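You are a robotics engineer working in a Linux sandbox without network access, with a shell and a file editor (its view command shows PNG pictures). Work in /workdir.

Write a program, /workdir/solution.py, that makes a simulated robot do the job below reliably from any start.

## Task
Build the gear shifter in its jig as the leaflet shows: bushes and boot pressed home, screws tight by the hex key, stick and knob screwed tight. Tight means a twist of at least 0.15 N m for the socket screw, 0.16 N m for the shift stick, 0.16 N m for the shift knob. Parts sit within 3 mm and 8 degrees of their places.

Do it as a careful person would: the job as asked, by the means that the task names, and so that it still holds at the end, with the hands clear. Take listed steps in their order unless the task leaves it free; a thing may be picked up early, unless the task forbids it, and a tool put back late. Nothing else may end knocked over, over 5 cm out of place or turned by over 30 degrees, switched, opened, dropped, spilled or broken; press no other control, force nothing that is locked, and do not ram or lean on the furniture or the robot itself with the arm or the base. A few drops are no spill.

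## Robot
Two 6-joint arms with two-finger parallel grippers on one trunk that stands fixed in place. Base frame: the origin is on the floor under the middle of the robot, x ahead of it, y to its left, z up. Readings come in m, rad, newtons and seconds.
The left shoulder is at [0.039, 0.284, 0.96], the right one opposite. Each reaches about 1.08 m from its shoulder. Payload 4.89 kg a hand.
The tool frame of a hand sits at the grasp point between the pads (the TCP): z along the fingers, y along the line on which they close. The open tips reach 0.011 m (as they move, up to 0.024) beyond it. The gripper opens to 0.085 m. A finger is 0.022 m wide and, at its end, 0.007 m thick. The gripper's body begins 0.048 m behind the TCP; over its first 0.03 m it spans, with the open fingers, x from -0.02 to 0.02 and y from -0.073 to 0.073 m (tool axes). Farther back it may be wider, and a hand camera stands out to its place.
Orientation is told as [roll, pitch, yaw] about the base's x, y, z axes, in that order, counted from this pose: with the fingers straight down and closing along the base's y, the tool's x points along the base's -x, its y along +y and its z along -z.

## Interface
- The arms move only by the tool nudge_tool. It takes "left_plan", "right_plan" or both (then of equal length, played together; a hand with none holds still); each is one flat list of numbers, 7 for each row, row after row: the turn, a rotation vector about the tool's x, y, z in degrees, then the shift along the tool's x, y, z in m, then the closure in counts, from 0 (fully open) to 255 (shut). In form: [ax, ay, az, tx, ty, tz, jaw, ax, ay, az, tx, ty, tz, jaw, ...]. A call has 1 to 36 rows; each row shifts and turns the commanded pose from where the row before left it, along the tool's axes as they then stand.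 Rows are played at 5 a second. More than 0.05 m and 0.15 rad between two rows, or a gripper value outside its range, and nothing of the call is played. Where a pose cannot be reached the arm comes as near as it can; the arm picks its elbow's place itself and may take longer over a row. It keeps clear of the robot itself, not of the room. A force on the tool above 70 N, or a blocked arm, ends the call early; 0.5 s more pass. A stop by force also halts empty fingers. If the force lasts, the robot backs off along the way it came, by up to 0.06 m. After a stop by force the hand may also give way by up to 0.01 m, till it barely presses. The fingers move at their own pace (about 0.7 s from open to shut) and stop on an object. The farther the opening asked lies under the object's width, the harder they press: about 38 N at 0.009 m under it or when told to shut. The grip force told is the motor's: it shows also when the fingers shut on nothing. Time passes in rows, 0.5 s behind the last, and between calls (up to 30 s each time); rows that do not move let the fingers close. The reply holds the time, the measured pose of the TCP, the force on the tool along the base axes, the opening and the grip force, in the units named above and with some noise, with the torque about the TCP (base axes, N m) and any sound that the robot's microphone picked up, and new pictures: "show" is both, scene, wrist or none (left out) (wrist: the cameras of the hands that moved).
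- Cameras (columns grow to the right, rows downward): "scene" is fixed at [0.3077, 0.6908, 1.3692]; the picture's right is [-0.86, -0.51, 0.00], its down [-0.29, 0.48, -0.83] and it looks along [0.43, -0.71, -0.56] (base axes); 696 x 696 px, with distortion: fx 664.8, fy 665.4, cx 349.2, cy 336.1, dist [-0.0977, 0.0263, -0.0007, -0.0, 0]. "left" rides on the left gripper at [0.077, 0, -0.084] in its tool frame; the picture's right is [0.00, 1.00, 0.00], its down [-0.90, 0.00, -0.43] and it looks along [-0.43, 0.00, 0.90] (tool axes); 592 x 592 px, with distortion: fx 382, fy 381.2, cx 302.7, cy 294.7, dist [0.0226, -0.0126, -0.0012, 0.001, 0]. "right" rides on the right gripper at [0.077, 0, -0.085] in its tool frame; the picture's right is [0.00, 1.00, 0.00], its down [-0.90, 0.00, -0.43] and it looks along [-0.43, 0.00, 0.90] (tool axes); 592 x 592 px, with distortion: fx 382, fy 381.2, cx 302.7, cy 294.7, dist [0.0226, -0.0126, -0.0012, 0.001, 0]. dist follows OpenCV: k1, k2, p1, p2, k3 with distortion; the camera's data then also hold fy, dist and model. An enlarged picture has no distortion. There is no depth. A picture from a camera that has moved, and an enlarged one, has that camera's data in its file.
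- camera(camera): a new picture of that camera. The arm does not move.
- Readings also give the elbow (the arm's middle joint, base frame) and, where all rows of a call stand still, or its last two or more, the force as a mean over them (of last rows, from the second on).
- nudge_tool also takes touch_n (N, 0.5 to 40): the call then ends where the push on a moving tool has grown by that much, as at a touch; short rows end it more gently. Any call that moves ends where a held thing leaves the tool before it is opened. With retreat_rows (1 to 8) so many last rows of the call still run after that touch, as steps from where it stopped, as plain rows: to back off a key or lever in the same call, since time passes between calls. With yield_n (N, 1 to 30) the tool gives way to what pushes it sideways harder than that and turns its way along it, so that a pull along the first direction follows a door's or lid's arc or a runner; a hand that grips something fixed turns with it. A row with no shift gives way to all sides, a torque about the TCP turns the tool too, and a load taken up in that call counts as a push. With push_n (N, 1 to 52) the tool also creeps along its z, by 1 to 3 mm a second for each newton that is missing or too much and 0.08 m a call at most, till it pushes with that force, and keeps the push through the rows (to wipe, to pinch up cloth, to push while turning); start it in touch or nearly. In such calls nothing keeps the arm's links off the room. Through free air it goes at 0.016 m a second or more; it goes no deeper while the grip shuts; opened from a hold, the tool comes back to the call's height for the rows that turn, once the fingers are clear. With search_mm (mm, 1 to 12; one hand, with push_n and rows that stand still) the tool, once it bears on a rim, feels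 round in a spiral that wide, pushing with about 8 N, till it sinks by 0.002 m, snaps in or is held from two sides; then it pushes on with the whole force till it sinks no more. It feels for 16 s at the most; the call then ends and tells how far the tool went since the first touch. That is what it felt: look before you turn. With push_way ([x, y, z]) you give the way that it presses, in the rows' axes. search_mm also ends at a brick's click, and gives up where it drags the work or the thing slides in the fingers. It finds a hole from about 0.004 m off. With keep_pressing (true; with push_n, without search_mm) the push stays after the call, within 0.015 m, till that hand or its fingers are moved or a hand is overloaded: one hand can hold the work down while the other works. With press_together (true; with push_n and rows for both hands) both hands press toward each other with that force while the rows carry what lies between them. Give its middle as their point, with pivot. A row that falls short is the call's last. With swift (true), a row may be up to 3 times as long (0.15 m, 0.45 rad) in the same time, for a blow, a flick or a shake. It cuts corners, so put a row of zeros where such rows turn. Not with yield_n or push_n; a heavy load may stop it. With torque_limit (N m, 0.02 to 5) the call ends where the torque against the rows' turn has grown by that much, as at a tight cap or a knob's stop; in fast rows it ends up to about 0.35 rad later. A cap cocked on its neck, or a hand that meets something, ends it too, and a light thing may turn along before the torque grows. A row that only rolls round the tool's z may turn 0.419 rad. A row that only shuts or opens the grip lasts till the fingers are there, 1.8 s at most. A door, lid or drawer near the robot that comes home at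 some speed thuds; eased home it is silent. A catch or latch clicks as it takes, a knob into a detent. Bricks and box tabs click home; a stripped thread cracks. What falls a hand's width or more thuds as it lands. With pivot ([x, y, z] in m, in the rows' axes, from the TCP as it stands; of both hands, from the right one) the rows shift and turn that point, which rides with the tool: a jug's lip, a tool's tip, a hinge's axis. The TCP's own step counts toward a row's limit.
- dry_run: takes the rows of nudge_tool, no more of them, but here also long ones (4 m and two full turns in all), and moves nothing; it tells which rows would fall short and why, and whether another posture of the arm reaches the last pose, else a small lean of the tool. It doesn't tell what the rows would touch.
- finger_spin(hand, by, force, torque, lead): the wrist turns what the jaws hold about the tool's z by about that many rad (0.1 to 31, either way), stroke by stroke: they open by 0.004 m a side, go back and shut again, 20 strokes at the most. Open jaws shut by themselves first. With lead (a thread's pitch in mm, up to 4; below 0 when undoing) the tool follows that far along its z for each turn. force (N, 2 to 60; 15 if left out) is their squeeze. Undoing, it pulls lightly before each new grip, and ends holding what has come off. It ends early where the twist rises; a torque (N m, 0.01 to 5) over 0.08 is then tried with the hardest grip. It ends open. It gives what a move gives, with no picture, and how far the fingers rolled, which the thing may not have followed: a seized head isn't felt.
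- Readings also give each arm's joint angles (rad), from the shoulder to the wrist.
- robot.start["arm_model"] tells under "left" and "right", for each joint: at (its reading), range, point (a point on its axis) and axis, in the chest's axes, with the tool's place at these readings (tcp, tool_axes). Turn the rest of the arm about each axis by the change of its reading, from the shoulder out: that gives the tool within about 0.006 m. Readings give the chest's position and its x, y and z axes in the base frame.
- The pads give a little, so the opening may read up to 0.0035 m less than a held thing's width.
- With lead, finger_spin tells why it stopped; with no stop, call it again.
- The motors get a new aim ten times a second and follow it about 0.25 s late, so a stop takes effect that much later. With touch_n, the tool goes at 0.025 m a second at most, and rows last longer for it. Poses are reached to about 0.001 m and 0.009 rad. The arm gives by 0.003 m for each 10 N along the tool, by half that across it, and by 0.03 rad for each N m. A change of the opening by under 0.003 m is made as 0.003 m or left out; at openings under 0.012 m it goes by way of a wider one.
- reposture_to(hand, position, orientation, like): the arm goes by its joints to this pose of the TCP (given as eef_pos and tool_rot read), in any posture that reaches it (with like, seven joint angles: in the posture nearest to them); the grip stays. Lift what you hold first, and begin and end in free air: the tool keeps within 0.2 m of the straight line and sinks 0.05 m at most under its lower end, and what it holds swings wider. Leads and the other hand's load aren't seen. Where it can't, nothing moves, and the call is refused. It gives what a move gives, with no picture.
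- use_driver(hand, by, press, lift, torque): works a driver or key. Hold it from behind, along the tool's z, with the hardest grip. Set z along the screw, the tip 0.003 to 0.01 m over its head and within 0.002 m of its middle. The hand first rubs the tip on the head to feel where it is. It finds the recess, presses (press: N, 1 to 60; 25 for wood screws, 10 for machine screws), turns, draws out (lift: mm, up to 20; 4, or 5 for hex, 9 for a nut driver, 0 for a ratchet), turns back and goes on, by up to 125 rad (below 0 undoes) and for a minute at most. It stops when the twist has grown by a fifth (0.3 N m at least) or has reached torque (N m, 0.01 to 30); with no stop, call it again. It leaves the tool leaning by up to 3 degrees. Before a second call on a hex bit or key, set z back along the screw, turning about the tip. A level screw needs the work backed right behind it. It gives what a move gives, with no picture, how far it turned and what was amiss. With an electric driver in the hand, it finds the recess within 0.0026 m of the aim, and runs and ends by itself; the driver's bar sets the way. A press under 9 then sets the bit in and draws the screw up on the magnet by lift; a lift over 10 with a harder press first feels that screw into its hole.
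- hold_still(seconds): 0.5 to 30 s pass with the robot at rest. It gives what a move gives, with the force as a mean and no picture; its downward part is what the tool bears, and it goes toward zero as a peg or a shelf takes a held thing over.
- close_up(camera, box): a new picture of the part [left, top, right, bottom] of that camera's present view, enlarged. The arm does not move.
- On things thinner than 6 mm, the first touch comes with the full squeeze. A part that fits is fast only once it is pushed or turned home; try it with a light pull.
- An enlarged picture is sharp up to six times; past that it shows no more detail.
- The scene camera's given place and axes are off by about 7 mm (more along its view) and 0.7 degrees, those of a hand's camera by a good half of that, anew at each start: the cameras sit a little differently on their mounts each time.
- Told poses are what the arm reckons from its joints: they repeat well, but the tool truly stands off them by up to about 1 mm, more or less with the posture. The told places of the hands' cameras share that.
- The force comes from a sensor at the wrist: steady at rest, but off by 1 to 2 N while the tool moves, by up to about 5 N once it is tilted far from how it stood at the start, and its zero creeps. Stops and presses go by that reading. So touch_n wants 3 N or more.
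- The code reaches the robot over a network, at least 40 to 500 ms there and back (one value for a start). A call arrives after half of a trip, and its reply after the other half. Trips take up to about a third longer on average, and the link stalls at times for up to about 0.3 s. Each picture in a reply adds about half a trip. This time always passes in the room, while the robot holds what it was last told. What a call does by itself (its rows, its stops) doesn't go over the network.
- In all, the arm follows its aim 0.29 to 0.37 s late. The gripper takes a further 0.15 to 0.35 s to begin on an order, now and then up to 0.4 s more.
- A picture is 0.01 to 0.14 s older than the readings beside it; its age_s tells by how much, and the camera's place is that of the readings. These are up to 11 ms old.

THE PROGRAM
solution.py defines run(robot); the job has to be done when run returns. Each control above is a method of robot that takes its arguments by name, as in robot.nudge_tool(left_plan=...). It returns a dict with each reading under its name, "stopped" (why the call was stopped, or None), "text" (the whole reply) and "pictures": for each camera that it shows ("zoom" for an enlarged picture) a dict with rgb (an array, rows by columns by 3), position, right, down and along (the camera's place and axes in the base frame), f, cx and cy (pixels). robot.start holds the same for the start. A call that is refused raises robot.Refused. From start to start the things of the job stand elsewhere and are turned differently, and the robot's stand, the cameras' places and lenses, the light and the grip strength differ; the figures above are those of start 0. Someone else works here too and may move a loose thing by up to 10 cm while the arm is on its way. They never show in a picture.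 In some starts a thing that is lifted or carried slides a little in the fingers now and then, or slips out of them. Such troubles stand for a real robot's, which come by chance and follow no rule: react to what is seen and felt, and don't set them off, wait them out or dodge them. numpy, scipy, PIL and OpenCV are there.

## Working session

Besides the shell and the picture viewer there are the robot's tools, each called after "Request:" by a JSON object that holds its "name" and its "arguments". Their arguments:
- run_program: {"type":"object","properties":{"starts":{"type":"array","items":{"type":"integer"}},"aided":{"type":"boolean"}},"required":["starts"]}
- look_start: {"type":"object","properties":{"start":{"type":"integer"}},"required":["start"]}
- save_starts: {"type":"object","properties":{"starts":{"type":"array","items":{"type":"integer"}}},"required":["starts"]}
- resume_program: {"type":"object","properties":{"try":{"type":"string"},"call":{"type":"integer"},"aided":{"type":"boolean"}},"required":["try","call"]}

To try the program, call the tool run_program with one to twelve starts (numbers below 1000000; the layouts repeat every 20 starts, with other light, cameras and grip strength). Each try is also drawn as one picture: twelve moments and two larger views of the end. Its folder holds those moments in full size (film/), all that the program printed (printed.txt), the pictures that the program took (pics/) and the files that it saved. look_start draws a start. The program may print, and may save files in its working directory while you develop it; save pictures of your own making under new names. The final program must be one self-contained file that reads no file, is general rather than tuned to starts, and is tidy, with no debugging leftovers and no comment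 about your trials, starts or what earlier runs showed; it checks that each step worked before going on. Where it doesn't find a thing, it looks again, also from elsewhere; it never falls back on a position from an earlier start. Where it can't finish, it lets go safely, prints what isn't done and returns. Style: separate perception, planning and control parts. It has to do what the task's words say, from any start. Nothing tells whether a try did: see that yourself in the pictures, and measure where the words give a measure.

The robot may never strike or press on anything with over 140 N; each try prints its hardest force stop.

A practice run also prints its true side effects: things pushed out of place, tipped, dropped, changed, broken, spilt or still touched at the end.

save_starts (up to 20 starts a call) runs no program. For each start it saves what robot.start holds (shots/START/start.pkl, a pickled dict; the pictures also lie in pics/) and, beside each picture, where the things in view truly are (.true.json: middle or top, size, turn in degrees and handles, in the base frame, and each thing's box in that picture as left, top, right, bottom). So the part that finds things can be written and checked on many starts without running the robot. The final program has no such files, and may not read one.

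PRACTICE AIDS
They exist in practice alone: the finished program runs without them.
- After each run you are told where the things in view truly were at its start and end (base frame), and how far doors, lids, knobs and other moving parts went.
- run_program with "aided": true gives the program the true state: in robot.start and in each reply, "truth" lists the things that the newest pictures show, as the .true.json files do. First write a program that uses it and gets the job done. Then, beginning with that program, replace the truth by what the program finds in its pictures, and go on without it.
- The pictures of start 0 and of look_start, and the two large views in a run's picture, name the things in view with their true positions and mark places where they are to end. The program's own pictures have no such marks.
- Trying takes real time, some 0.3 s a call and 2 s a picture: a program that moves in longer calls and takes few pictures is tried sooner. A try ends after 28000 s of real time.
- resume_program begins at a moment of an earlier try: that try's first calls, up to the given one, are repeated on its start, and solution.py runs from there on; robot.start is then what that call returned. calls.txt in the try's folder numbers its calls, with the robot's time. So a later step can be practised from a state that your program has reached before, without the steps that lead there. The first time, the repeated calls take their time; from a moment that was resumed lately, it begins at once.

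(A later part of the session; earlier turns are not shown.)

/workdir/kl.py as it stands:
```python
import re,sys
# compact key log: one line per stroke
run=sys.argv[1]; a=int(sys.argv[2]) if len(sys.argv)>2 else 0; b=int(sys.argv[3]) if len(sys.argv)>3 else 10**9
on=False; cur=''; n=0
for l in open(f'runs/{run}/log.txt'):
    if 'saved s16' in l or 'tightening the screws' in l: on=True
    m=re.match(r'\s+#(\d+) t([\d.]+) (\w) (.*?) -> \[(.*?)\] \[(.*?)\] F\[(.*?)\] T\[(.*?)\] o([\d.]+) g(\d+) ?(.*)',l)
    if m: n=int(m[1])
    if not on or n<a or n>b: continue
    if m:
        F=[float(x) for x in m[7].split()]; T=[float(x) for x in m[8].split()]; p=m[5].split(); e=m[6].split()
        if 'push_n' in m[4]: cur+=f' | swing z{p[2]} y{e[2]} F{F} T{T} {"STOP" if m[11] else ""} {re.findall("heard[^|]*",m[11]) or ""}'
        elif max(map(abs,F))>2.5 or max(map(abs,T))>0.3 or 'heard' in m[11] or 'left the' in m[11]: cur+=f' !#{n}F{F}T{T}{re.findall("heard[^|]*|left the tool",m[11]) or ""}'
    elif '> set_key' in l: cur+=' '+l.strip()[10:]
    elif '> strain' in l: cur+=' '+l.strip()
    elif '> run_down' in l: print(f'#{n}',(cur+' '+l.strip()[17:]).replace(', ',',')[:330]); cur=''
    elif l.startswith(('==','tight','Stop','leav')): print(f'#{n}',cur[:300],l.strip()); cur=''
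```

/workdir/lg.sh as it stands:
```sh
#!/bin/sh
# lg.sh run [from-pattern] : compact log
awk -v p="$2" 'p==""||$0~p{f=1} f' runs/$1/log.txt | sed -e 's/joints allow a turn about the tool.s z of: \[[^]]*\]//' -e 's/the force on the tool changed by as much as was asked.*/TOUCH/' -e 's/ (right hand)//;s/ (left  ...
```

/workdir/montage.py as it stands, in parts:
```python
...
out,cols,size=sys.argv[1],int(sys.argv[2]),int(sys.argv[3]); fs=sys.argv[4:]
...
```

```bash
cd /workdir && for s in 24 32 34 38; do echo "=== $s"; python3 kl.py 020_start$s | sed 's/ | swing//; s/depth/d/; s/lean/l/; s/turned/t/' | cut -c1-220 | head -42; done
```

```text
=== 24
#242  == saved s16 {'what': 'fitting the screw'} at call 243 t 596 cpu 49 rss 298 clock 10:52
#260  d 0.7 l -35.2 z969.3 y-30. F[0.6,0.9,-0.5] T[-0.16,-0.08,-0.11] STOP  > strain 0.00 t 99 left 5.1
#266  d 4.2 l -34.9 z969.2 y-30.1 F[0.7,0.0,2.4] T[-0.2,-0.09,-0.08]   t 121 left 4.6
#276  d 4.4 l -34.8 z969.1 y-29.9 F[0.4,0.5,-0.5] T[-0.15,-0.16,-0.06] STOP  > strain 0.01 t 123 left 4.2
#285  d 4.1 l -35.0 z968.9 y-30.1 F[0.3,0.3,-0.2] T[-0.07,-0.15,-0.05] STOP  > strain 0.00 t 117 left 3.8
#291  d 4.5 l -35.3 z968.5 y-30.4 F[1.0,1.1,2.4] T[-0.16,-0.08,-0.12]   t 121 left 3.4
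#303  d 4.3 l -35.5 z968.3 y-29.7 F[0.4,0.2,-0.2] T[-0.11,-0.13,-0.05] STOP  > strain 0.00 t 122 left 3.0
#315  d 4.5 l -35.6 z967.9 y-29.7 F[0.8,0.6,0.0] T[-0.11,-0.09,-0.08] STOP  > strain 0.00 t 117 left 2.6
#323  d 3.8 l -35.6 z967.8 y-29.8 F[0.4,0.2,0.8] T[-0.13,-0.08,-0.08] STOP  > strain 0.00 t 117 left 2.1
#330  d 5.2 l -36.1 z967.6 y-29.8 F[1.4,0.9,1.4] T[-0.12,-0.05,-0.1]   t 120 left 1.7
#339  d 4.0 l -35.6 z967. y-30.1 F[0.4,-0.5,1.6] T[-0.26,0.08,-0.11]   t 123 left 1.3
#346  d 4.0 l -36.4 z967. y-29.5 F[-0.4,1.0,1.6] T[0.01,0.1,-0.08]   t 123 left 0.9
#353  d 4.4 l -36.0 z966.7 y-30.2 F[0.9,0.1,3.8] T[-0.11,-0.11,-0.06]   t 123 left 0.4
#369  d 4.6 l -36.4 z966.5 y8.5 F[1.1,1.5,-0.8] T[-0.22,-0.03,-0.22] STOP  !#368F[1.4,2.4,-0.8]T[0.09,0.13,0.4] > strain 0.33 t 84 left 0.2
#403  !#370F[3.2,0.4,-14.6]T[0.01,-0.2,0.04] !#371F[1.1,1.2,-14.9]T[-0.34,0.46,-0.01] !#373F[1.1,0.9,-10.8]T[-0.33,0.46,-0.02] !#374F[1.7,1.5,-12.4]T[-0.33,0.36,-0.04] !#375F[1.3,1.5,-14.5]T[-0.43,0.55,0.0] !#377F[0.9,1.
#412  d 7.0 l -33.8 z974.1 y-39.7 F[-0.2,-0.2,0.6] T[-0.09,-0.1,0.0] STOP  > strain 0.00 t 75 left 4.9
#420  d 6.5 l -30.9 z974. y-39.7 F[-1.7,-3.7,3.2] T[-0.66,0.39,-0.05]   t 117 left 4.5
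#434  d 6.7 l -31.0 z974.4 y-30.6 F[-1.0,-0.8,0.7] T[-0.14,-0.03,0.02] STOP  !#431F[0.4,-2.2,-1.2]T[-0.34,-0.14,0.02] !#432F[1.4,-3.4,0.9]T[-0.46,-0.05,-0.01] > strain 0.02 t 114 left 4.1
#446  d 7.9 l -32.3 z974.7 y-34.9 F[-0.2,0.5,0.3] T[-0.05,-0.12,-0.04] STOP  > strain 0.00 t 112 left 3.7
#456  d 3.7 l -33.4 z974.7 y-33.8 F[0.0,-0.3,0.8] T[-0.02,-0.11,-0.02] STOP  > strain 0.00 t 113 left 3.3
#466  d 4.3 l -33.2 z974.9 y-37.3 F[0.0,0.4,1.0] T[-0.14,-0.07,-0.07] STOP  > strain 0.00 t 116 left 2.9
#475  d 3.7 l -33.4 z975. y-40.3 F[0.8,-0.6,0.9] T[-0.07,-0.06,-0.01] STOP  > strain 0.00 t 120 left 2.5
#487  d 3.9 l -33.4 z975.4 y-30.9 F[-0.2,0.5,2.2] T[-0.1,-0.08,-0.06] STOP  > strain 0.00 t 107 left 2.1
#496  d 4.1 l -33.3 z975.3 y-39.3 F[0.4,-0.2,-0.2] T[-0.08,-0.01,-0.04] STOP  > strain 0.00 t 117 left 1.7
#507  d 3.6 l -33.4 z975.6 y-40. F[0.3,-1.0,1.6] T[0.03,-0.01,0.02] STOP  > strain 0.00 t 117 left 1.3
#517  d 4.1 l -33.5 z975.5 y-36.6 F[0.0,0.2,0.7] T[-0.09,-0.09,-0.06] STOP  > strain 0.00 t 113 left 0.9
#530  d 4.0 l -33.4 z975.9 y-32. F[-0.3,0.4,-0.4] T[-0.09,-0.06,-0.05] STOP  > strain 0.00 t 112 left 0.5
#540  d 3.9 l -33.5 z975.9 y-33.4 F[-0.1,0.5,2.3] T[-0.08,-0.03,-0.06] STOP  > strain 0.00 t 110 left 0.1
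#552  d 4.1 l -33.7 z975.9 y-30.2 F[0.7,0.1,0.6] T[-0.03,0.04,-0.06] STOP  > strain 0.00 t 110 left 0.0
#560  d 4.1 l -33.7 z976.3 y-40.4 F[0.0,0.0,2.2] T[-0.06,-0.1,0.0]   t 119 left 0.0
#571  d 4.4 l -33.3 z976.3 y-40.7 F[0.0,-0.3,0.4] T[-0.04,-0.11,0.0] STOP  > strain 0.00 t 123 left 0.0
#583  d 4.2 l -34.0 z976.8 y-28.4 F[0.3,0.5,0.6] T[-0.13,-0.11,-0.08] STOP  > strain 0.00 t 109 left 0.0
#597  d 4.2 l -34.3 z976.9 y-30.8 F[-1.1,0.8,1.4] T[-0.25,0.01,-0.1] STOP  > strain 0.00 t 107 left 0.0
#607  d 4.4 l -34.2 z976.8 y-35.9 F[-0.3,0.4,1.9] T[-0.07,-0.07,-0.04] STOP  > strain 0.03 t 114 left 0.0
#617  d 3.6 l -33.9 z977.2 y-41. F[0.2,-0.1,0.5] T[-0.08,-0.19,-0.01] STOP  > strain 0.00 t 118 left 0.0
#632  !#623F[1.2,2.2,2.8]T[-0.24,0.13,-0.02] d 5.0 l -34.1 z977.3 y-19.9 F[0.4,0.4,1.8] T[-0.14,-0.1,-0.11] STOP  > strain 0.00 t 96 left 0.0
#646  d 4.2 l -34.4 z977.3 y-30.1 F[-0.1,0.9,1.2] T[-0.06,-0.02,-0.06] STOP  > strain 0.04 t 107 left 0.0
#657  !#650F[0.5,2.5,-0.2]T[-0.35,0.09,-0.05] !#651F[0.7,2.2,-0.2]T[-0.31,0.11,-0.02] d 4.5 l -34.6 z977.6 y-37. F[0.2,-0.7,1.5] T[-0.04,-0.09,0.0] STOP  > strain 0.03 t 116 left 0.0
#667  d 4.1 l -34.6 z977.7 y-35.8 F[-0.2,0.1,0.7] T[-0.16,-0.18,-0.02] STOP  > strain 0.00 t 115 left 0.0
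#678  d 4.4 l -34.8 z978. y-37.6 F[-0.2,0.1,0.3] T[-0.18,-0.16,-0.03] STOP  > strain 0.01 t 114 left 0.0
#691  !#682F[0.6,2.4,-0.5]T[-0.31,0.1,-0.04] d 4.1 l -35.1 z978.3 y-25.6 F[-0.4,0.4,-0.4] T[-0.06,-0.15,-0.04] STOP  > strain 0.00 t 104 left 0.0
#702  d 4.4 l -34.9 z978.3 y-31.5 F[-0.1,0.8,0.0] T[-0.17,-0.1,-0.12] STOP  > strain 0.00 t 111 left 0.0
=== 32
#252  == saved s16 {'what': 'fitting the screw'} at call 253 t 620 cpu 51 rss 299 clock 10:54
#275  !#263F[-0.3,2.9,2.0]T[-0.13,-0.12,-0.04] !#266F[-0.7,2.7,-1.0]T[-0.25,-0.07,-0.01] !#267F[0.3,2.6,0.4]T[-0.27,0.01,0.04] !#268F[-0.6,2.7,-1.7]T[-0.2,-0.1,-0.1] !#270F[-0.3,3.4,-1.1]T[-0.33,-0.06,-0.09] !#271F[-0.2,
#282  !#276F[-0.2,1.9,-3.0]T[-0.29,-0.19,-0.13] d 4.5 l -35.5 z968.5 y-30. F[-1.5,1.8,2.6] T[-0.22,0.09,-0.09]   t 123 left 4.6
#291  !#283F[0.4,1.9,-3.3]T[-0.3,-0.15,-0.15] !#286F[-0.7,3.3,-0.6]T[-0.01,-0.15,-0.05] !#287F[-1.1,3.4,-0.5]T[0.0,-0.12,-0.05] !#288F[-0.6,4.0,0.0]T[0.01,-0.14,-0.03] !#289F[-0.9,4.7,0.0]T[0.13,-0.1,-0.04] !#290F[-0.4,3
#299  !#295F[-0.7,4.1,4.9]T[0.25,0.06,0.02] !#296F[-0.2,4.7,4.7]T[0.25,0.08,0.05] !#297F[0.1,4.3,4.5]T[0.29,-0.01,0.03] d -4.8 l -30.5 z977.7 y-29.7 F[-0.9,2.7,4.3] T[-0.12,-0.21,-0.03]   t 123 left 3.8
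#320  !#300F[-0.1,1.5,-2.9]T[-0.22,-0.17,-0.08] !#303F[-0.8,4.4,-0.3]T[0.16,0.0,0.0] !#304F[-1.0,3.8,0.2]T[0.06,-0.01,-0.01] !#307F[0.8,1.4,6.2]T[-0.44,-0.27,-0.01] !#313F[-0.4,3.0,-1.6]T[-0.33,-0.11,-0.12] !#315F[-0.2,2
#329  d 8.3 l -18.6 z979.1 y-29.7 F[0.4,1.6,4.6] T[-0.06,-0.03,-0.05] STOP  t 122 left 3.1
#338  !#333F[-1.9,-0.2,5.4]T[-0.36,0.13,-0.01] !#334F[-0.5,-0.2,-1.9]T[-0.45,-0.08,-0.02] !#335F[-0.5,-0.5,-1.8]T[-0.47,-0.08,-0.02] !#336F[-0.3,-1.4,-1.7]T[-0.52,-0.16,-0.03] d 0.0 l -23.0 z986.2 y-30.1 F[0.2,0.1,2.8] T
#347  !#342F[-1.5,1.4,5.7]T[-0.24,0.12,0.01] !#343F[-2.4,1.2,4.7]T[-0.21,0.13,-0.01] !#344F[-2.1,2.2,4.5]T[-0.18,0.21,0.01] !#345F[-2.3,2.2,5.1]T[-0.1,0.23,-0.01] d -4.5 l -24.6 z990.7 y-31.1 F[-1.1,1.1,4.2] T[-0.29,-0.1
#361  !#349F[-0.5,2.8,-1.5]T[-0.28,-0.1,-0.08] !#356F[-0.1,2.6,0.0]T[-0.28,-0.05,-0.07] !#357F[-0.3,2.6,-1.6]T[-0.3,-0.07,-0.09] !#360F[0.1,2.8,-0.6]T[-0.26,-0.05,-0.07] d 1.2 l -23.6 z986. y-0.2 F[-0.1,2.2,1.5] T[-0.28,
#370  !#362F[0.2,2.1,-2.7]T[-0.28,-0.11,-0.1] !#363F[-0.6,2.8,-1.2]T[-0.33,-0.08,-0.08] !#365F[-0.6,2.8,-0.8]T[-0.32,-0.09,-0.05] !#366F[-0.2,2.8,-1.5]T[-0.31,-0.05,-0.05] !#367F[0.0,2.8,-1.1]T[-0.31,0.0,-0.04] !#368F[-0
#376  !#371F[0.4,2.6,-2.5]T[-0.31,-0.08,-0.14] !#372F[-0.3,2.6,-1.2]T[-0.28,-0.05,-0.07] !#375F[0.2,3.2,-0.7]T[-0.07,-0.18,-0.03] d 4.6 l -23.4 z985.6 y-0.1 F[0.2,2.5,1.5] T[-0.15,-0.16,-0.08]   t 63 left 1.6
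#385  !#380F[-0.1,2.7,-1.7]T[-0.27,-0.03,-0.04] !#381F[0.0,2.8,-1.6]T[-0.27,-0.02,-0.05] !#382F[-0.3,2.6,-1.7]T[-0.23,-0.07,-0.05] d 4.2 l -23.4 z985.2 y0. F[-0.2,1.7,1.3] T[-0.19,-0.14,-0.06]   t 63 left 1.4
#394  !#387F[-0.2,3.2,-1.4]T[-0.35,-0.05,-0.08] !#392F[-0.5,2.6,-1.2]T[-0.29,-0.09,-0.04] !#393F[-0.7,2.8,-0.4]T[-0.21,-0.1,-0.07] d 4.3 l -23.5 z985.2 y-0.3 F[-0.5,1.6,1.8] T[-0.22,-0.14,-0.06]   t 63 left 1.2
#402  !#395F[0.2,2.5,-2.7]T[-0.28,-0.1,-0.13] !#398F[-0.3,2.7,-1.6]T[-0.28,-0.08,-0.04] !#401F[-0.2,2.8,-0.2]T[-0.3,-0.12,-0.05] d 5.0 l -23.1 z984.9 y-0.1 F[0.7,1.4,2.4] T[-0.4,-0.21,-0.09]   t 63 left 0.9
#408  !#403F[0.1,2.2,-2.6]T[-0.24,-0.13,-0.1] !#407F[-0.9,2.9,-0.1]T[-0.32,-0.09,-0.06] d 4.1 l -23.6 z984.8 y0.4 F[0.8,1.5,1.2] T[-0.42,-0.13,-0.12]   t 63 left 0.7
#414  !#409F[-0.4,2.5,-2.5]T[-0.32,-0.19,-0.13] !#410F[0.0,2.8,-0.9]T[-0.32,-0.01,-0.03] !#412F[-0.3,2.9,-0.9]T[-0.33,-0.05,-0.06] !#413F[0.6,2.6,-0.4]T[-0.26,0.04,0.01] d 4.5 l -23.5 z984.8 y0.1 F[0.1,1.4,2.8] T[-0.43,-
#423  !#415F[0.3,2.7,-2.5]T[-0.3,-0.07,-0.15] !#416F[-0.3,2.8,-1.8]T[-0.27,-0.07,-0.06] !#420F[-0.7,2.6,-1.5]T[-0.25,-0.11,-0.06] !#421F[-0.4,2.7,-1.4]T[-0.28,-0.07,-0.05] !#422F[-0.3,2.8,0.0]T[-0.22,-0.06,-0.04] d 4.4 l
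#432  !#424F[-0.2,2.6,-2.8]T[-0.32,-0.16,-0.15] !#425F[-0.3,2.6,-1.8]T[-0.23,-0.06,-0.05] !#431F[-0.2,3.7,-0.7]T[-0.09,-0.25,-0.07] d 5.0 l -23.9 z984.4 y0.1 F[1.6,2.7,1.4] T[-0.25,-0.21,-0.09]   t 63 left 0.1
#441  !#433F[0.2,2.4,-2.7]T[-0.27,-0.1,-0.12] !#434F[0.0,2.7,-1.3]T[-0.29,0.0,-0.03] !#436F[-0.7,2.6,-1.2]T[-0.28,-0.1,-0.08] d 3.9 l -23.4 z984.1 y-0.1 F[0.2,1.5,1.8] T[-0.21,-0.02,-0.06]   t 63 left 0.0
#449  !#442F[0.0,2.4,-3.2]T[-0.29,-0.15,-0.12] !#443F[-0.7,2.8,-1.8]T[-0.29,-0.12,-0.08] !#448F[0.0,3.5,-0.4]T[-0.06,-0.15,-0.05] d 4.7 l -23.9 z984.1 y-0.1 F[0.1,2.6,0.5] T[-0.28,-0.26,-0.14]   t 63 left 0.0
#458  !#450F[-0.2,2.4,-2.7]T[-0.28,-0.17,-0.13] !#453F[-0.4,2.9,-1.7]T[-0.3,-0.06,-0.06] !#454F[-0.3,2.9,-1.6]T[-0.31,-0.06,-0.05] !#455F[-0.3,2.9,-1.4]T[-0.3,-0.04,-0.04] !#457F[-0.1,2.7,-0.5]T[-0.15,-0.01,-0.01] d 4.7 
#464  !#459F[0.1,2.4,-3.2]T[-0.28,-0.15,-0.12] !#460F[-0.2,2.7,-1.8]T[-0.26,-0.06,-0.05] !#462F[0.0,2.7,-1.1]T[-0.29,-0.01,-0.03] !#463F[0.1,3.0,0.2]T[-0.3,-0.02,-0.03] d 4.9 l -23.3 z983.6 y-0.4 F[0.5,2.8,1.6] T[-0.22,-
#471  !#465F[-0.1,2.6,-2.6]T[-0.3,-0.16,-0.14] !#469F[-0.3,2.7,-1.4]T[-0.28,-0.07,-0.06] !#470F[-0.5,2.4,0.7]T[-0.31,0.02,-0.03] d 4.3 l -23.2 z983.5 y0. F[-0.2,1.1,0.8] T[-0.46,-0.24,-0.1]   t 63 left 0.0
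#477  !#472F[-0.7,2.7,-2.2]T[-0.32,-0.21,-0.15] !#473F[-0.8,2.6,-1.5]T[-0.26,-0.13,-0.09] !#475F[-0.6,3.1,-1.6]T[-0.32,-0.11,-0.07] d 4.9 l -23.6 z983.3 y-0.1 F[0.7,1.6,1.4] T[-0.41,-0.27,-0.13]   t 63 left 0.0
#486  !#478F[0.9,1.9,-2.6]T[-0.22,-0.04,-0.1] !#479F[-0.8,2.7,-2.0]T[-0.25,-0.15,-0.09] !#481F[-0.2,2.8,-1.0]T[-0.3,-0.06,-0.05] !#482F[-0.4,2.6,-1.4]T[-0.26,-0.09,-0.06] !#483F[0.0,2.8,-1.9]T[-0.26,-0.05,-0.06] !#484F[-
#499  !#490F[-0.3,2.6,-1.3]T[-0.28,-0.07,-0.04] !#491F[-0.2,3.2,0.6]T[-0.2,-0.08,-0.06] d 4.7 l -23.5 z982.9 y18.8 F[-0.2,2.5,-1.0] T[-0.29,-0.17,-0.13] STOP  !#493F[-0.2,2.8,-4.1]T[-0.28,-0.1,-0.11] !#495F[0.1,2.2,-1.2]
#512  !#501F[-0.7,2.8,-1.5]T[-0.28,-0.13,-0.08] !#503F[0.1,2.8,-1.2]T[-0.28,0.0,-0.05] !#504F[0.1,2.6,-0.8]T[-0.29,0.0,-0.03] d 4.6 l -23.6 z983.1 y54. F[0.5,2.4,-1.5] T[-0.32,-0.14,-0.08] STOP  !#507F[0.0,2.8,-0.3]T[-0.
#529  !#513F[1.0,1.9,-16.3]T[-0.21,-0.25,0.11] !#514F[-0.2,2.8,-11.9]T[-0.28,-0.05,-0.04] !#518F[-0.8,3.1,-1.4]T[-0.32,-0.14,-0.12] !#520F[-0.3,3.2,-1.4]T[-0.34,-0.07,-0.07] !#521F[0.0,3.0,0.1]T[-0.3,-0.05,-0.06] !#522F[
#535  !#531F[-0.3,2.8,-1.9]T[-0.31,-0.11,-0.13] !#533F[0.4,2.8,-2.0]T[-0.31,-0.03,-0.11] !#534F[0.3,2.9,-0.8]T[-0.31,-0.05,-0.12] d 0.1 l -23.8 z990.1 y0. F[-0.7,2.8,3.2] T[-0.26,0.06,-0.13]   t 20 left 5.2
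#548  !#537F[-0.3,2.8,-1.3]T[-0.27,-0.07,-0.06] !#539F[0.1,2.8,-0.8]T[-0.33,0.01,-0.04] !#541F[0.3,2.6,-1.8]T[-0.28,-0.04,-0.12] !#543F[-0.5,2.6,-2.0]T[-0.25,-0.16,-0.11] !#544F[-0.3,2.8,-2.0]T[-0.29,-0.13,-0.12] !#545F[
#555  !#550F[-0.1,2.6,-2.2]T[-0.28,-0.1,-0.11] !#552F[-0.2,3.1,-1.3]T[-0.23,-0.07,-0.12] !#553F[-0.2,2.8,-1.2]T[-0.31,-0.08,-0.13] !#554F[0.0,2.6,-0.4]T[-0.27,-0.11,-0.11] d -0.4 l -23.5 z990.2 y0.2 F[0.0,1.8,1.5] T[-0.2
#573  !#556F[0.3,2.5,-1.9]T[-0.31,-0.05,-0.14] !#557F[-0.3,3.3,-1.1]T[-0.36,-0.05,-0.09] !#559F[-0.3,2.7,-1.1]T[-0.3,-0.04,-0.06] !#560F[-0.2,4.0,-2.0]T[0.03,0.02,-0.04] !#561F[-0.9,3.0,-0.4]T[-0.38,-0.11,-0.11] !#563F[-
#580  !#575F[-0.4,2.8,-0.9]T[-0.33,-0.07,-0.11] !#577F[-0.4,2.6,-0.6]T[-0.29,-0.09,-0.12] !#578F[-0.6,3.0,-0.9]T[-0.32,-0.11,-0.13] d -1.8 l -21.2 z999. y-0.1 F[-0.3,1.9,2.7] T[-0.27,-0.04,-0.09]   t 20 left 5.0
#581  tightening the screws: a screw is out of the key's reach
#611  d 7.2 l -21.4 !#591F[-0.9,-0.9,4.4]T[0.07,-0.03,0.05] !#600F[-0.4,2.8,-1.4]T[-0.28,-0.09,-0.09] !#602F[-0.1,3.5,-2.1]T[-0.35,-0.08,-0.09] !#603F[-0.7,3.6,-0.2]T[-0.34,-0.16,-0.11] !#604F[-0.7,2.7,-1.8]T[-0.3,-0.19,
#620  !#613F[0.0,3.2,-1.4]T[-0.38,-0.05,-0.14] !#615F[0.8,3.0,-1.0]T[-0.35,0.09,-0.12] !#616F[0.5,3.2,-1.4]T[-0.37,0.01,-0.14] !#617F[0.5,2.6,-1.3]T[-0.31,0.0,-0.09] !#618F[0.3,2.9,-1.8]T[-0.34,-0.03,-0.11] !#619F[0.1,2.
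#633  !#622F[0.1,2.8,-1.4]T[-0.29,-0.03,-0.05] !#624F[0.2,2.9,-1.0]T[-0.3,0.0,-0.05] !#625F[0.4,3.1,0.1]T[-0.32,-0.03,-0.05] !#626F[-0.8,3.2,-1.3]T[-0.38,-0.15,-0.14] !#628F[0.3,2.9,0.3]T[-0.32,0.02,-0.12] !#629F[0.7,2.9
#642  !#634F[0.1,2.9,-2.2]T[-0.37,-0.1,-0.16] !#635F[-0.1,2.6,-1.6]T[-0.28,-0.11,-0.09] !#637F[0.0,2.8,0.4]T[-0.41,-0.2,-0.12] !#638F[-1.8,2.4,1.8]T[-0.38,-0.07,-0.12] !#639F[-1.6,2.7,1.8]T[-0.27,-0.05,-0.11] !#640F[-1.7
#659  !#643F[-0.4,2.7,-2.1]T[-0.32,-0.15,-0.12] !#644F[-0.1,3.1,-0.7]T[-0.36,-0.02,-0.05] !#646F[-0.4,3.1,-1.2]T[-0.33,-0.09,-0.07] !#647F[0.1,2.8,-0.1]T[-0.33,-0.02,-0.05] !#648F[-0.5,2.9,-1.5]T[-0.3,-0.12,-0.11] !#650F
#665  !#660F[-0.3,2.8,-1.6]T[-0.34,-0.11,-0.13] !#661F[0.1,3.0,-1.4]T[-0.35,-0.05,-0.1] !#663F[0.0,2.8,-1.8]T[-0.33,-0.07,-0.1] !#664F[0.0,3.0,-0.6]T[-0.35,-0.13,-0.1] d -0.2 l -21.3 z978.3 y-10.3 F[-0.9,2.2,2.4] T[-0.35
#666  !#666F[0.1, 2.8, -1.9]T[-0.34, -0.08, -0.12] tightening the screws: a screw is out of the key's reach
=== 34
#270  == saved s16 {'what': 'fitting the screw'} at call 271 t 682 cpu 61 rss 298 clock 10:54
#293  d 4.8 l -35.5 z970. y0.5 F[-1.6,0.3,3.8] T[0.16,-0.07,0.11]   t 30 left 5.3
#299  d 4.5 l -35.7 z969.7 y-0.3 F[-0.7,0.1,2.7] T[0.34,0.22,0.2]   t 63 left 5.1
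#305  d 4.3 l -36.0 z969.4 y-0.1 F[-1.9,-0.7,4.4] T[0.15,0.04,0.15]   t 63 left 4.9
#313  !#309F[-0.6,-2.8,2.7]T[0.26,-0.07,0.1] !#310F[-0.6,-2.8,2.0]T[0.19,-0.2,0.03] !#311F[-0.5,-2.8,2.2]T[0.19,-0.17,0.04] d -3.7 l -35.3 z977.9 y0.3 F[-1.5,-0.7,3.6] T[0.08,-0.01,0.11]   t 63 left 4.6
#322  !#315F[-0.5,-2.6,0.1]T[0.23,-0.02,0.08] !#317F[-0.6,-2.7,4.5]T[0.2,0.05,0.09] !#318F[0.1,-1.8,4.1]T[0.37,-0.03,0.1] !#319F[0.2,-1.4,5.0]T[0.5,-0.06,0.1] !#320F[0.4,-1.2,5.0]T[0.43,-0.04,0.1] d -4.6 l -35.8 z978.1 y
#339  d 4.8 l -34.6 z973.4 y0.2 F[0.2,-1.0,4.6] T[0.14,-0.09,0.13]   t 20 left 4.3
#348  d 4.8 l -34.3 z973. y0.1 F[-0.7,-1.9,3.5] T[0.16,-0.01,0.2]   t 63 left 4.1
#354  !#353F[0.3,-2.9,2.2]T[0.18,0.07,0.13] d 4.1 l -34.6 z973.1 y0.1 F[0.6,-0.2,4.8] T[0.3,0.08,0.16]   t 63 left 3.9
#363  !#359F[0.2,-2.7,-0.3]T[0.26,0.06,0.12] d 4.1 l -34.5 z972.9 y-0.2 F[-1.0,-0.1,0.9] T[0.44,0.13,0.21]   t 64 left 3.7
#369  d 4.5 l -34.4 z973. y0.2 F[-1.4,0.2,2.6] T[0.35,0.19,0.16]   t 63 left 3.5
#375  d 3.8 l -34.4 z972.9 y0.3 F[0.1,0.1,3.0] T[0.25,-0.14,0.14]   t 63 left 3.3
#381  d 4.9 l -33.9 z972.6 y0.5 F[-0.9,0.9,3.7] T[0.33,0.01,0.13]   t 63 left 3.0
#387  !#386F[-0.3,-1.8,3.2]T[0.24,0.13,0.1] d 5.0 l -33.5 z972.6 y0.5 F[-0.7,0.0,2.3] T[0.28,0.1,0.14]   t 63 left 2.8
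#394  d 4.0 l -33.5 z972.6 y0.1 F[-1.2,-0.9,3.1] T[0.41,0.1,0.23]   t 63 left 2.6
#401  !#400F[0.3,-1.5,0.6]T[0.34,0.07,0.14] d 4.5 l -33.8 z972.2 y0.5 F[-0.6,1.0,2.3] T[0.34,0.23,0.12]   t 63 left 2.4
#407  d 4.4 l -33.8 z972.1 y0.2 F[-1.4,-0.2,5.1] T[0.31,0.2,0.18]   t 63 left 2.2
#416  d 4.9 l -33.5 z972. y0.1 F[-1.1,0.2,4.0] T[0.25,0.06,0.13]   t 63 left 1.9
#422  !#420F[-0.4,-2.0,3.6]T[0.16,0.02,0.07] d -4.8 l -33.2 z981. y0. F[-0.7,-1.4,4.1] T[0.12,-0.02,0.13]   t 63 left 1.7
#428  !#426F[-0.2,-2.2,5.0]T[0.16,0.13,0.11] d -5.1 l -32.9 z981.2 y-0.2 F[-0.3,-1.3,3.1] T[0.13,0.04,0.14]   t 63 left 1.5
#445  !#434F[0.8,-2.9,-0.9]T[0.36,0.1,0.18] !#437F[-0.5,-2.8,1.3]T[0.28,-0.03,0.08] d 4.9 l -31.5 z976.6 y0.4 F[0.1,-1.9,3.5] T[0.03,0.01,0.1]   t 20 left 1.4
#452  d 4.0 l -32.0 z976.4 y0. F[-1.1,-0.1,4.0] T[0.34,0.13,0.16]   t 63 left 1.2
#458  !#457F[0.3,-0.4,0.3]T[0.43,0.02,0.1] d 4.6 l -31.6 z976.2 y0.2 F[-0.9,0.4,2.6] T[0.32,0.16,0.14]   t 63 left 1.0
#465  d 4.4 l -31.2 z976.2 y0.1 F[-0.9,-0.3,3.4] T[0.28,0.1,0.15]   t 63 left 0.8
#474  !#471F[0.5,-2.7,-0.6]T[0.31,0.07,0.15] !#472F[-0.1,-2.7,-0.4]T[0.28,0.0,0.11] d 4.8 l -31.6 z975.9 y0.7 F[-1.0,-1.4,2.2] T[0.2,0.07,0.16]   t 63 left 0.6
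#482  !#479F[0.9,-3.1,-0.4]T[0.34,0.15,0.2] !#480F[0.8,-3.0,-0.6]T[0.34,0.13,0.2] !#481F[-1.0,-2.7,3.4]T[0.09,0.14,0.08] d 4.7 l -31.5 z975.7 y-0.1 F[-1.6,-1.0,4.7] T[0.33,0.34,0.21]   t 63 left 0.3
#488  d 3.8 l -31.8 z975.5 y0.3 F[-2.2,-0.3,1.9] T[0.27,0.31,0.16]   t 63 left 0.1
#496  d 4.9 l -31.6 z975.5 y0.5 F[0.1,-0.3,2.1] T[0.37,0.03,0.16]   t 63 left 0.0
#502  !#501F[-0.3,-2.3,0.6]T[0.31,0.0,0.12] d 4.4 l -31.9 z975.3 y0.4 F[-0.3,-0.5,2.4] T[0.34,0.17,0.18]   t 63 left 0.0
#508  !#506F[-0.2,-2.6,4.8]T[0.25,0.07,0.11] d -4.8 l -31.9 z984.5 y0.2 F[-0.4,-0.3,4.9] T[-0.01,0.07,0.07]   t 63 left 0.0
#515  !#512F[-0.1,-1.9,4.7]T[0.17,0.08,0.12] !#513F[-0.4,-2.2,5.1]T[0.24,0.02,0.1] d -5.0 l -32.0 z984.6 y0.7 F[-1.6,-1.4,3.7] T[0.24,0.13,0.15]   t 63 left 0.0
#532  !#517F[-0.1, -2.6, 0.0]T[0.26, 0.02, 0.12] !#531F[0.4, -3.0, -0.5]T[0.35, 0.08, 0.17] tightening the screws: the key's tip can't be felt out
#637  !#533F[0.4, -2.3, -1.5]T[0.31, 0.01, 0.11] !#536F[-1.2, -2.3, 4.5]T[0.38, 0.26, 0.09] d -0.4 l -31.6 !#549F[0.4, -2.7, -1.1]T[0.33, 0.05, 0.05] depth -0.1 lean -31.7 depth 0.2 lean -31.7 !#562F[0.4, -3.5, -0.9]T[0.
#728  d -0.2 l -31.8 depth -0.1 lean -31.6 depth -0.1 lean -32.0 !#668F[0.4, -2.8, -0.1]T[0.31, 0.08, 0.08] !#674F[0.7, -2.9, 1.3]T[0.32, 0.11, 0.11] depth -0.5 lean -31.8 depth -0.8 lean -31.7 depth -0.1 lean -32.0 !#69
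#819  d 0.4 l -32.0 depth 0.1 lean -31.8 !#746F[0.4, -2.3, -1.3]T[0.32, 0.04, 0.06] depth 0.4 lean -31.6 !#751F[0.6, -2.4, -1.2]T[0.32, 0.07, 0.08] !#752F[0.4, -2.6, -1.0]T[0.34, 0.04, 0.06] !#762F[0.0, -2.4, 0.7]T[0.33,
#913  d -0.1 l -31.8 !#830F[0.3, -2.2, -1.4]T[0.31, 0.01, 0.06] depth -0.2 lean -31.7 depth -0.3 lean -31.4 depth 0.1 lean -31.4 depth 0.1 lean -31.6 depth -0.2 lean -31.8 !#864F[1.1, -2.7, -0.7]T[0.31, 0.14, 0.13] !#865
#913  Stopped, as it goes wrong again and again. Not done: tightening the screws, fitting the boot, fitting the stick, fitting the knob.
#1009  d 0.7 l -31.7 depth 0.5 lean -31.7 depth 0.6 lean -31.7 depth -0.6 lean -31.9 depth -0.2 lean -31.4 depth -0.4 lean -31.9 !#969F[1.7, -2.9, -1.5]T[0.43, 0.2, 0.16] depth 0.5 lean -31.4 !#976F[1.0, -2.2, -1.3]T[0.3
=== 38
#261  == saved s16 {'what': 'fitting the screw'} at call 262 t 675 cpu 53 rss 298 clock 10:53
#282  !#263F[-1.4,-2.5,-0.3]T[0.31,-0.16,0.0] !#272F[-0.5,-2.3,3.1]T[0.19,-0.07,0.0] d 5.2 l -36.6 z969. y-30.2 F[-0.5,2.4,4.0] T[0.09,-0.03,-0.03]   t 100 left 5.0
#290  !#286F[-1.1,-2.6,0.2]T[0.19,-0.13,-0.07] d 4.2 l -36.4 z968.9 y-29.8 F[-0.3,2.2,2.7] T[-0.08,-0.22,-0.05]   t 123 left 4.6
#297  !#294F[-0.9,-2.7,-0.4]T[0.22,-0.09,-0.07] !#295F[-0.4,-3.2,0.1]T[0.24,-0.04,-0.03] d 4.4 l -37.1 z968.7 y-29.5 F[-0.6,2.4,2.9] T[0.03,-0.05,-0.06]   t 123 left 4.2
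#304  !#299F[-0.9,-2.6,0.1]T[0.18,-0.12,-0.06] !#301F[-0.7,-2.8,0.7]T[0.17,-0.11,-0.05] !#302F[-0.7,-3.1,0.2]T[0.23,-0.09,-0.05] !#303F[-0.9,-2.9,1.1]T[0.25,-0.14,-0.07] d 3.9 l -36.8 z968.2 y-29.9 F[-1.2,1.1,3.7] T[-0.0
#313  !#306F[-0.5,-2.9,0.2]T[0.21,-0.06,-0.04] !#312F[-0.7,-3.3,1.3]T[0.26,-0.09,-0.04] d 4.5 l -37.0 z967.9 y-30. F[-2.0,1.2,3.8] T[-0.21,-0.15,-0.03]   t 122 left 3.3
#319  !#317F[-0.9,-3.3,-0.3]T[0.28,-0.1,-0.07] !#318F[-1.6,-2.7,1.0]T[0.27,-0.1,-0.11] d 4.4 l -37.8 z967.5 y-30.1 F[-1.5,1.7,3.7] T[0.01,-0.06,-0.01]   t 123 left 2.9
#325  !#321F[-1.3,-2.9,-1.2]T[0.32,-0.15,-0.11] !#323F[-1.1,-2.7,0.1]T[0.18,-0.13,-0.08] !#324F[-1.2,-2.8,0.8]T[0.21,-0.07,-0.06] d 4.1 l -37.9 z967.3 y-29.7 F[-0.9,1.3,1.6] T[-0.07,-0.2,0.02]   t 123 left 2.5
#331  !#327F[-1.7,-2.7,-0.8]T[0.27,-0.21,-0.13] !#329F[-0.7,-2.9,-0.2]T[0.24,-0.1,-0.05] !#330F[-1.0,-2.9,0.9]T[0.25,-0.12,-0.06] d 4.3 l -38.0 z967.2 y-30.2 F[0.1,1.4,2.6] T[-0.08,-0.03,-0.08]   t 123 left 2.1
#340  !#333F[-0.9,-2.8,-1.1]T[0.31,-0.11,-0.07] !#335F[-0.8,-3.3,-0.6]T[0.31,-0.09,-0.05] !#338F[0.1,-2.6,-0.2]T[0.2,0.0,0.04] !#339F[-0.7,-2.6,1.3]T[0.19,-0.07,-0.03] d 4.4 l -38.2 z967. y-29.9 F[-1.2,2.4,1.8] T[0.1,-0.
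#347  !#342F[-1.0,-2.6,-0.1]T[0.18,-0.12,-0.08] !#344F[-0.4,-2.9,5.6]T[0.25,0.04,0.02] !#345F[-0.5,-1.5,6.0]T[0.3,0.01,0.01] !#346F[-0.6,-2.6,1.4]T[0.21,-0.09,-0.04] d -4.5 l -37.1 z975.9 y-29.7 F[-0.5,1.8,4.0] T[0.13,-0
#356  !#351F[-1.1,-3.7,6.8]T[0.25,0.05,-0.01] !#352F[-2.0,-4.8,6.1]T[0.32,0.08,-0.04] !#353F[-1.9,-4.3,6.4]T[0.18,0.16,0.0] !#354F[-3.1,-3.7,5.9]T[0.16,0.11,-0.07] !#355F[-0.8,-2.9,0.4]T[0.24,-0.14,-0.05] d -4.9 l -36.9 
#370  !#358F[-1.2,-3.5,-0.5]T[0.33,-0.15,-0.06] !#360F[-1.2,-2.8,0.3]T[0.22,-0.18,-0.09] !#361F[-1.3,-2.9,1.2]T[0.26,-0.13,-0.08] !#365F[-0.5,-3.1,1.1]T[0.28,-0.1,-0.02] d 1.8 l -33.9 z973.9 y-29.9 F[-0.1,1.6,0.7] T[0.03
#379  !#375F[-1.3,-2.6,0.0]T[0.2,-0.17,-0.08] !#376F[-0.8,-2.7,-0.7]T[0.28,-0.12,-0.06] d 5.0 l -33.3 z973.6 y-29.4 F[0.6,0.4,1.7] T[-0.09,-0.3,0.01]   t 123 left 0.1
#385  !#380F[-0.7,1.1,-2.6]T[-0.12,-0.22,-0.03] !#381F[-0.3,-3.2,-0.6]T[0.33,-0.04,-0.01] d 4.0 l -33.6 z973.7 y-29.6 F[-0.4,1.5,1.3] T[-0.08,-0.12,0.08]   t 123 left 0.0
#398  d 4.9 l -34.1 z973.7 y84.6 F[-0.4,-2.0,-0.4] T[0.35,-0.11,0.0] STOP  !#397F[0.8,-1.4,-0.1]T[0.23,-0.04,0.33] > strain 0.32 t 9 left 0.0
#411  d 4.7 l -32.3 z980.9 y-29.7 F[-1.4,2.5,1.1] T[0.08,0.05,-0.02]   t 79 left 5.1
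#417  !#415F[-0.8,-2.7,0.0]T[0.24,-0.11,-0.04] !#416F[-0.9,-1.9,0.7]T[0.41,-0.07,-0.04] d 4.2 l -32.3 z980.7 y-30. F[-0.9,2.2,2.6] T[0.15,-0.11,0.01]   t 123 left 4.7
#425  !#418F[-0.5,0.7,-2.6]T[-0.1,-0.19,-0.02] !#419F[-0.1,-2.8,-1.2]T[0.35,-0.01,0.01] !#423F[-0.5,-2.7,-0.4]T[0.27,-0.07,-0.01] d 4.6 l -31.6 z980.3 y-29.8 F[-0.3,0.6,1.8] T[-0.09,-0.22,0.01]   t 123 left 4.3
#431  !#427F[-1.0,-2.7,-0.8]T[0.31,-0.12,-0.06] !#429F[-0.5,-2.9,0.1]T[0.23,-0.08,-0.01] !#430F[-1.5,-2.3,0.5]T[0.31,-0.21,-0.09] d 4.3 l -32.4 z980. y-29.9 F[-1.0,0.6,3.8] T[-0.08,-0.03,-0.01]   t 123 left 3.8
#440  !#435F[-0.2,-3.3,-0.8]T[0.37,-0.04,0.02] !#436F[0.2,-3.2,-1.1]T[0.38,0.01,0.05] !#437F[0.3,-3.1,-1.4]T[0.39,0.04,0.05] !#438F[0.0,-2.6,-1.3]T[0.32,0.01,0.03] !#439F[-0.7,-2.3,0.5]T[0.32,-0.07,-0.03] d 4.7 l -32.8 z
#447  !#442F[-0.7,-2.9,-0.6]T[0.3,-0.1,-0.03] !#444F[0.1,-2.6,-0.7]T[0.26,0.0,0.04] !#445F[-0.8,-3.1,-0.5]T[0.33,-0.11,-0.04] d 3.7 l -32.5 z979.8 y-29.8 F[-0.1,0.4,3.9] T[-0.13,-0.1,0.0]   t 123 left 3.0
#456  !#448F[-0.1,0.7,-2.6]T[-0.09,-0.14,-0.03] !#453F[-1.0,-2.6,-1.2]T[0.3,-0.14,-0.05] !#455F[-0.2,-2.9,-0.3]T[0.37,-0.09,-0.01] d 4.7 l -32.3 z979.3 y-29.5 F[-0.8,0.5,3.3] T[-0.28,-0.1,-0.05]   t 123 left 2.6
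#463  !#460F[-0.4,-2.7,-0.6]T[0.29,-0.06,-0.01] !#461F[-0.8,-3.3,-0.6]T[0.34,-0.12,-0.04] !#462F[-1.0,-2.8,0.7]T[0.27,-0.16,-0.05] d 4.4 l -32.4 z978.9 y-30.2 F[0.0,-0.9,2.0] T[-0.12,-0.25,0.06]   t 123 left 2.1
#472  !#464F[-0.4,0.2,-2.6]T[-0.04,-0.18,0.02] !#467F[-0.4,-2.6,-0.2]T[0.23,-0.06,0.0] !#468F[0.0,-2.7,-0.8]T[0.29,-0.01,0.03] !#469F[-0.3,-2.8,-1.4]T[0.36,-0.04,0.01] !#470F[-0.2,-3.0,-1.1]T[0.35,-0.03,0.01] d 4.2 l -32
#480  !#474F[-0.9,-2.6,-0.3]T[0.25,-0.13,-0.04] !#476F[-0.6,-1.8,4.6]T[0.44,-0.01,-0.01] !#477F[-1.4,-0.4,3.4]T[0.5,-0.02,-0.02] !#478F[-1.0,-0.4,4.4]T[0.41,-0.08,-0.03] d -4.4 l -30.5 z982.7 y-29.6 F[-1.8,2.0,4.0] T[0.0
#489  !#484F[-1.3,-2.0,4.4]T[0.27,-0.03,-0.03] !#485F[-2.0,-2.8,4.7]T[0.16,-0.03,-0.04] !#486F[-1.6,-3.2,4.7]T[0.1,-0.12,-0.05] !#487F[-1.5,-3.2,3.9]T[0.13,-0.17,-0.06] d -4.9 l -29.5 z987.5 y-29.6 F[-0.3,0.4,2.4] T[-0.0
#504  d 0.4 l -30.7 z987.5 y-9.2 F[-1.6,0.5,1.6] T[-0.09,-0.06,0.0]   t 60 left 0.6
#512  d 1.0 l -29.6 z986.5 y-9.5 F[-0.5,0.2,2.2] T[-0.07,-0.44,0.02]   t 20 left 0.6
#523  d 1.2 l -29.3 z986.3 y-9.6 F[0.1,0.5,2.1] T[0.02,-0.35,0.02]   t 20 left 0.5
#531  !#528F[-0.6,0.6,-2.6]T[-0.01,-0.21,-0.01] d 1.4 l -29.0 z986.3 y-9.9 F[-1.3,0.7,2.5] T[-0.07,-0.23,-0.01]   t 20 left 0.4
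#541  d 1.5 l -29.1 z986.2 y-10.1 F[-0.2,2.2,3.0] T[-0.02,-0.31,-0.05]   t 20 left 0.4
#550  !#542F[-1.9,0.7,-2.2]T[-0.05,-0.35,-0.01] d 1.1 l -29.4 z986.5 y-9.9 F[-0.5,1.2,3.2] T[0.03,-0.35,0.0]   t 20 left 0.3
#560  !#551F[-1.7,0.6,-2.9]T[-0.06,-0.37,0.01] d 0.9 l -29.4 z986.3 y-9.8 F[-2.1,0.9,2.3] T[-0.06,-0.28,0.0]   t 20 left 0.2
#569  !#561F[-1.6,0.8,-2.6]T[-0.07,-0.33,-0.01] d 0.9 l -29.6 z986.3 y-10.1 F[-0.5,0.2,2.0] T[-0.01,-0.42,0.05]   t 20 left 0.2
#581  !#580F[0.2,0.3,-1.2]T[0.01,-0.41,0.01] d 1.8 l -29.4 z986.3 y-9.3 F[0.3,-0.5,4.2] T[-0.05,-0.33,0.04]   t 20 left 0.1
#590  d -2.0 l -27.5 z990.3 y-9.7 F[-1.0,-0.4,3.5] T[0.02,-0.15,0.02]   t 20 left 0.0
#605  !#591F[-0.6,1.0,-2.7]T[-0.11,-0.22,-0.04] d 1.2 l -27.7 z990.1 y-9.4 F[-1.0,-0.2,2.6] T[-0.02,-0.17,0.03]   t 20 left 0.0
#612  !#606F[-1.0,0.4,-3.3]T[-0.04,-0.3,0.01] d 1.2 l -28.1 z990.2 y-10.1 F[-2.0,-0.4,4.6] T[-0.05,-0.16,0.03]   t 21 left 0.0
#622  !#617F[-1.2,-1.3,-0.5]T[0.31,-0.25,0.02] !#620F[-1.7,-0.2,-2.0]T[0.08,-0.32,0.04] !#621F[-1.0,-1.1,-0.1]T[0.17,-0.33,0.09] d 1.6 l -28.1 z990.3 y-9.6 F[-2.0,0.0,3.5] T[-0.09,-0.25,0.03]   t 20 left 0.0
#629  d 1.3 l -27.5 z990.2 y-9.7 F[-0.7,0.0,2.3] T[-0.01,-0.22,0.04]   t 20 left 0.0
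#639  !#637F[-1.8,0.7,-1.8]T[-0.03,-0.31,-0.02] d 1.4 l -27.9 z990.2 y-9.7 F[-1.5,0.2,3.4] T[-0.09,-0.16,0.01]   t 20 left 0.0
```

```bash
cd /workdir
cat montage.py | head -20; ls runs/020_start38/ov | awk -F_ '$1>=470 && $1<=560' | tr '\n' ' '; echo; ls runs/020_start34/ov | awk -F_ '$1>=515 && $1<=560' | tr '\n' ' '
```

```text
import sys,glob
from PIL import Image, ImageDraw
# usage: montage.py out cols size files...
out,cols,size=sys.argv[1],int(sys.argv[2]),int(sys.argv[3]); fs=sys.argv[4:]
rows=(len(fs)+cols-1)//cols
im=Image.new('RGB',(cols*size,rows*size))
for i,f in enumerate(fs):
    a=Image.open(f).convert('RGB'); a.thumbnail((size,size),Image.LANCZOS)
    if max(a.size)<size: k=size/max(a.size); a=a.resize((int(a.size[0]*k),int(a.size[1]*k)),Image.LANCZOS)
    ImageDraw.Draw(a).text((3,3),f.split('/')[-1],fill=(255,0,255))
    im.paste(a,((i%cols)*size,(i//cols)*size))
im.save(out)
0475_071.jpg 0483_072.jpg 0492_073.jpg 0496_074.jpg 0500_075.jpg 0507_076.jpg 0515_077.jpg 0519_078.jpg 0526_079.jpg 0534_080.jpg 0538_081.jpg 0544_082.jpg 0553_083.jpg 0557_084.jpg 
0518_081.jpg 0522_082.jpg 0526_083.jpg 0530_084.jpg 0535_085.jpg 0539_086.jpg 0543_087.jpg 0551_088.jpg 0556_089.jpg 
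```

```bash
cd /workdir && python3 montage.py view/a.png 4 400 runs/020_start38/ov/{0475_071,0492_073,0500_075,0526_079}.jpg runs/020_start34/ov/{0518_081,0526_083,0539_086,0551_088}.jpg; W=170 ./lg.sh 020_start34 "#516 " | head -34 | cut -c1-150
```

```text
 #516 t1207.3 R 5r j237 -> [806.6 143.1 1007.5] [-1.6 -31.4 0.7] F[-0.8 -1.5 1. ] T[0.16 0.04 0.14] o18.1 g29 
 #517 t1211.1 R 14r j237 -> [809.6 136.4 998.5] [-1. -31.6 60.7] F[-0.1 -2.6 0. ] T[0.26 0.02 0.12] o18.1 g29 
 #518 close_up right
 fit key 0.26 (813.5 142.9 848.4 | -0.1 1.2 -119.8) moved [-0.03 -0.05 0.07]
 fit key 0.29 (820.8 153.1 849.2 | 0.4 6.6 -119.4) moved [0.15 0.9 0.5 ]
 fit screw 0.60 (812.1 140.4 776.8 | -0.0 0.0 -160.0) moved [0.03 0.05 -0. ]
 #519 t1213.5 R 4r j237 -> [814. 134.5 987.6] [-1. -31.5 60.7] F[-0.8 -2.4 0.1] T[0.23 -0.06 0.07] o18.1 g29 
 #520 t1217.0 R 13r j237 {'touch_n': 3.5} -> [814.2 133.4 976.5] [-1.1 -31.7 60.8] F[0.7 -2.4 2.3] T[0.28 -0.05 0.14] o18.1 g29 
 #521 t1219.2 R 6r j237 -> [809.6 135.9 994.6] [-1. -31.5 60.2] F[-0.2 -2.1 -1.1] T[0.29 -0.04 0.08] o18.1 g29 
 #522 close_up right
 fit key 0.24 (811.8 139.1 848.2 | -0.1 -0.5 -120.2) moved [0.22 0.35 0.62]
 fit key 0.30 (820.9 152.6 849.0 | 0.4 6.6 -120.0) moved [-0.09 0.49 0.5 ]
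 fit screw 0.59 (812.1 140.6 776.8 | -0.0 0.0 -160.0) moved [0.07 0.01 -0. ]
 #523 t1221.6 R 4r j237 -> [813.2 134.4 984.6] [-1. -31.5 60.2] F[0. -2.2 1.1] T[0.21 0.07 0.14] o18.1 g29 
 #524 t1223.3 R 14r j237 {'touch_n': 3.5} -> [812.9 134.2 984.6] [-1. -31.6 60.2] F[0.4 -1.6 0.8] T[0.22 -0.01 0.13] o18.1 g29 stopped in row 5: TOUCH
 #525 t1225.4 R 6r j237 -> [809.6 137.1 1003.5] [-1. -31.5 60.2] F[0.7 -2.5 -0.3] T[0.27 0.1 0.12] o18.1 g29 
 #526 close_up right
 fit key 0.26 (813.9 144.2 848.3 | -0.1 1.4 -120.4) moved [0.04 -0.05 -0.31]
 fit key 0.25 (819.0 153.6 849.0 | -0.2 6.1 -120.2) moved [0.11 -0.04 -0.42]
 fit screw 0.60 (811.9 140.7 776.8 | -0.0 0.0 -160.0) moved [-0. 0.01 -0. ]
 #527 t1227.9 R 4r j237 -> [813.8 134.4 993.1] [-1. -31.5 60.2] F[0. -1.7 -0.4] T[0.17 0.01 0.08] o18.1 g29 
 #528 t1231.6 R 14r j237 {'touch_n': 3.5} -> [814.4 134.3 981. ] [-1. -31.6 60.7] F[0.2 -1.7 -0.2] T[0.15 0.05 0.1 ] o18.1 g29 
 #529 t1233.8 R 6r j237 -> [809.2 136.7 999.8] [-1. -31.6 60.7] F[0.4 -1.9 -0.8] T[0.22 0.04 0.12] o18.1 g28 
 #530 close_up right
 fit key 0.26 (813.1 143.4 848.9 | -0.1 1.2 -119.7) moved [-0.04 0.02 -0.63]
 fit key 0.28 (820.2 153.0 849.7 | 0.4 6.4 -119.6) moved [-0.12 0.36 0.32]
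 fit screw 0.59 (812.0 140.8 776.8 | -0.0 0.0 -160.0) moved [0.01 -0.06 0. ]
 #531 t1236.4 R 5r j237 -> [813.9 134.5 988.3] [-1. -31.6 60.7] F[0.4 -3. -0.5] T[0.35 0.08 0.17] o18.1 g29 
 #532 t1239.9 R 13r j237 {'touch_n': 3.5} -> [814.3 135. 977.1] [-1. -31.6 60.7] F[-0.6 -2.5 0.9] T[0.22 -0.01 0.08] o18.1 g28 
 ~~~~~~~~~~^^^^^^^^^^^^
 File "/workdir/core.py", line 2276, in drive
 self.gauge_key(arm, screw, first)
 ~~~~~~~~~~~~~~^^^^^^^^^^^^^^^^^^^
 File "/workdir/core.py", line 2256, in gauge_key
```

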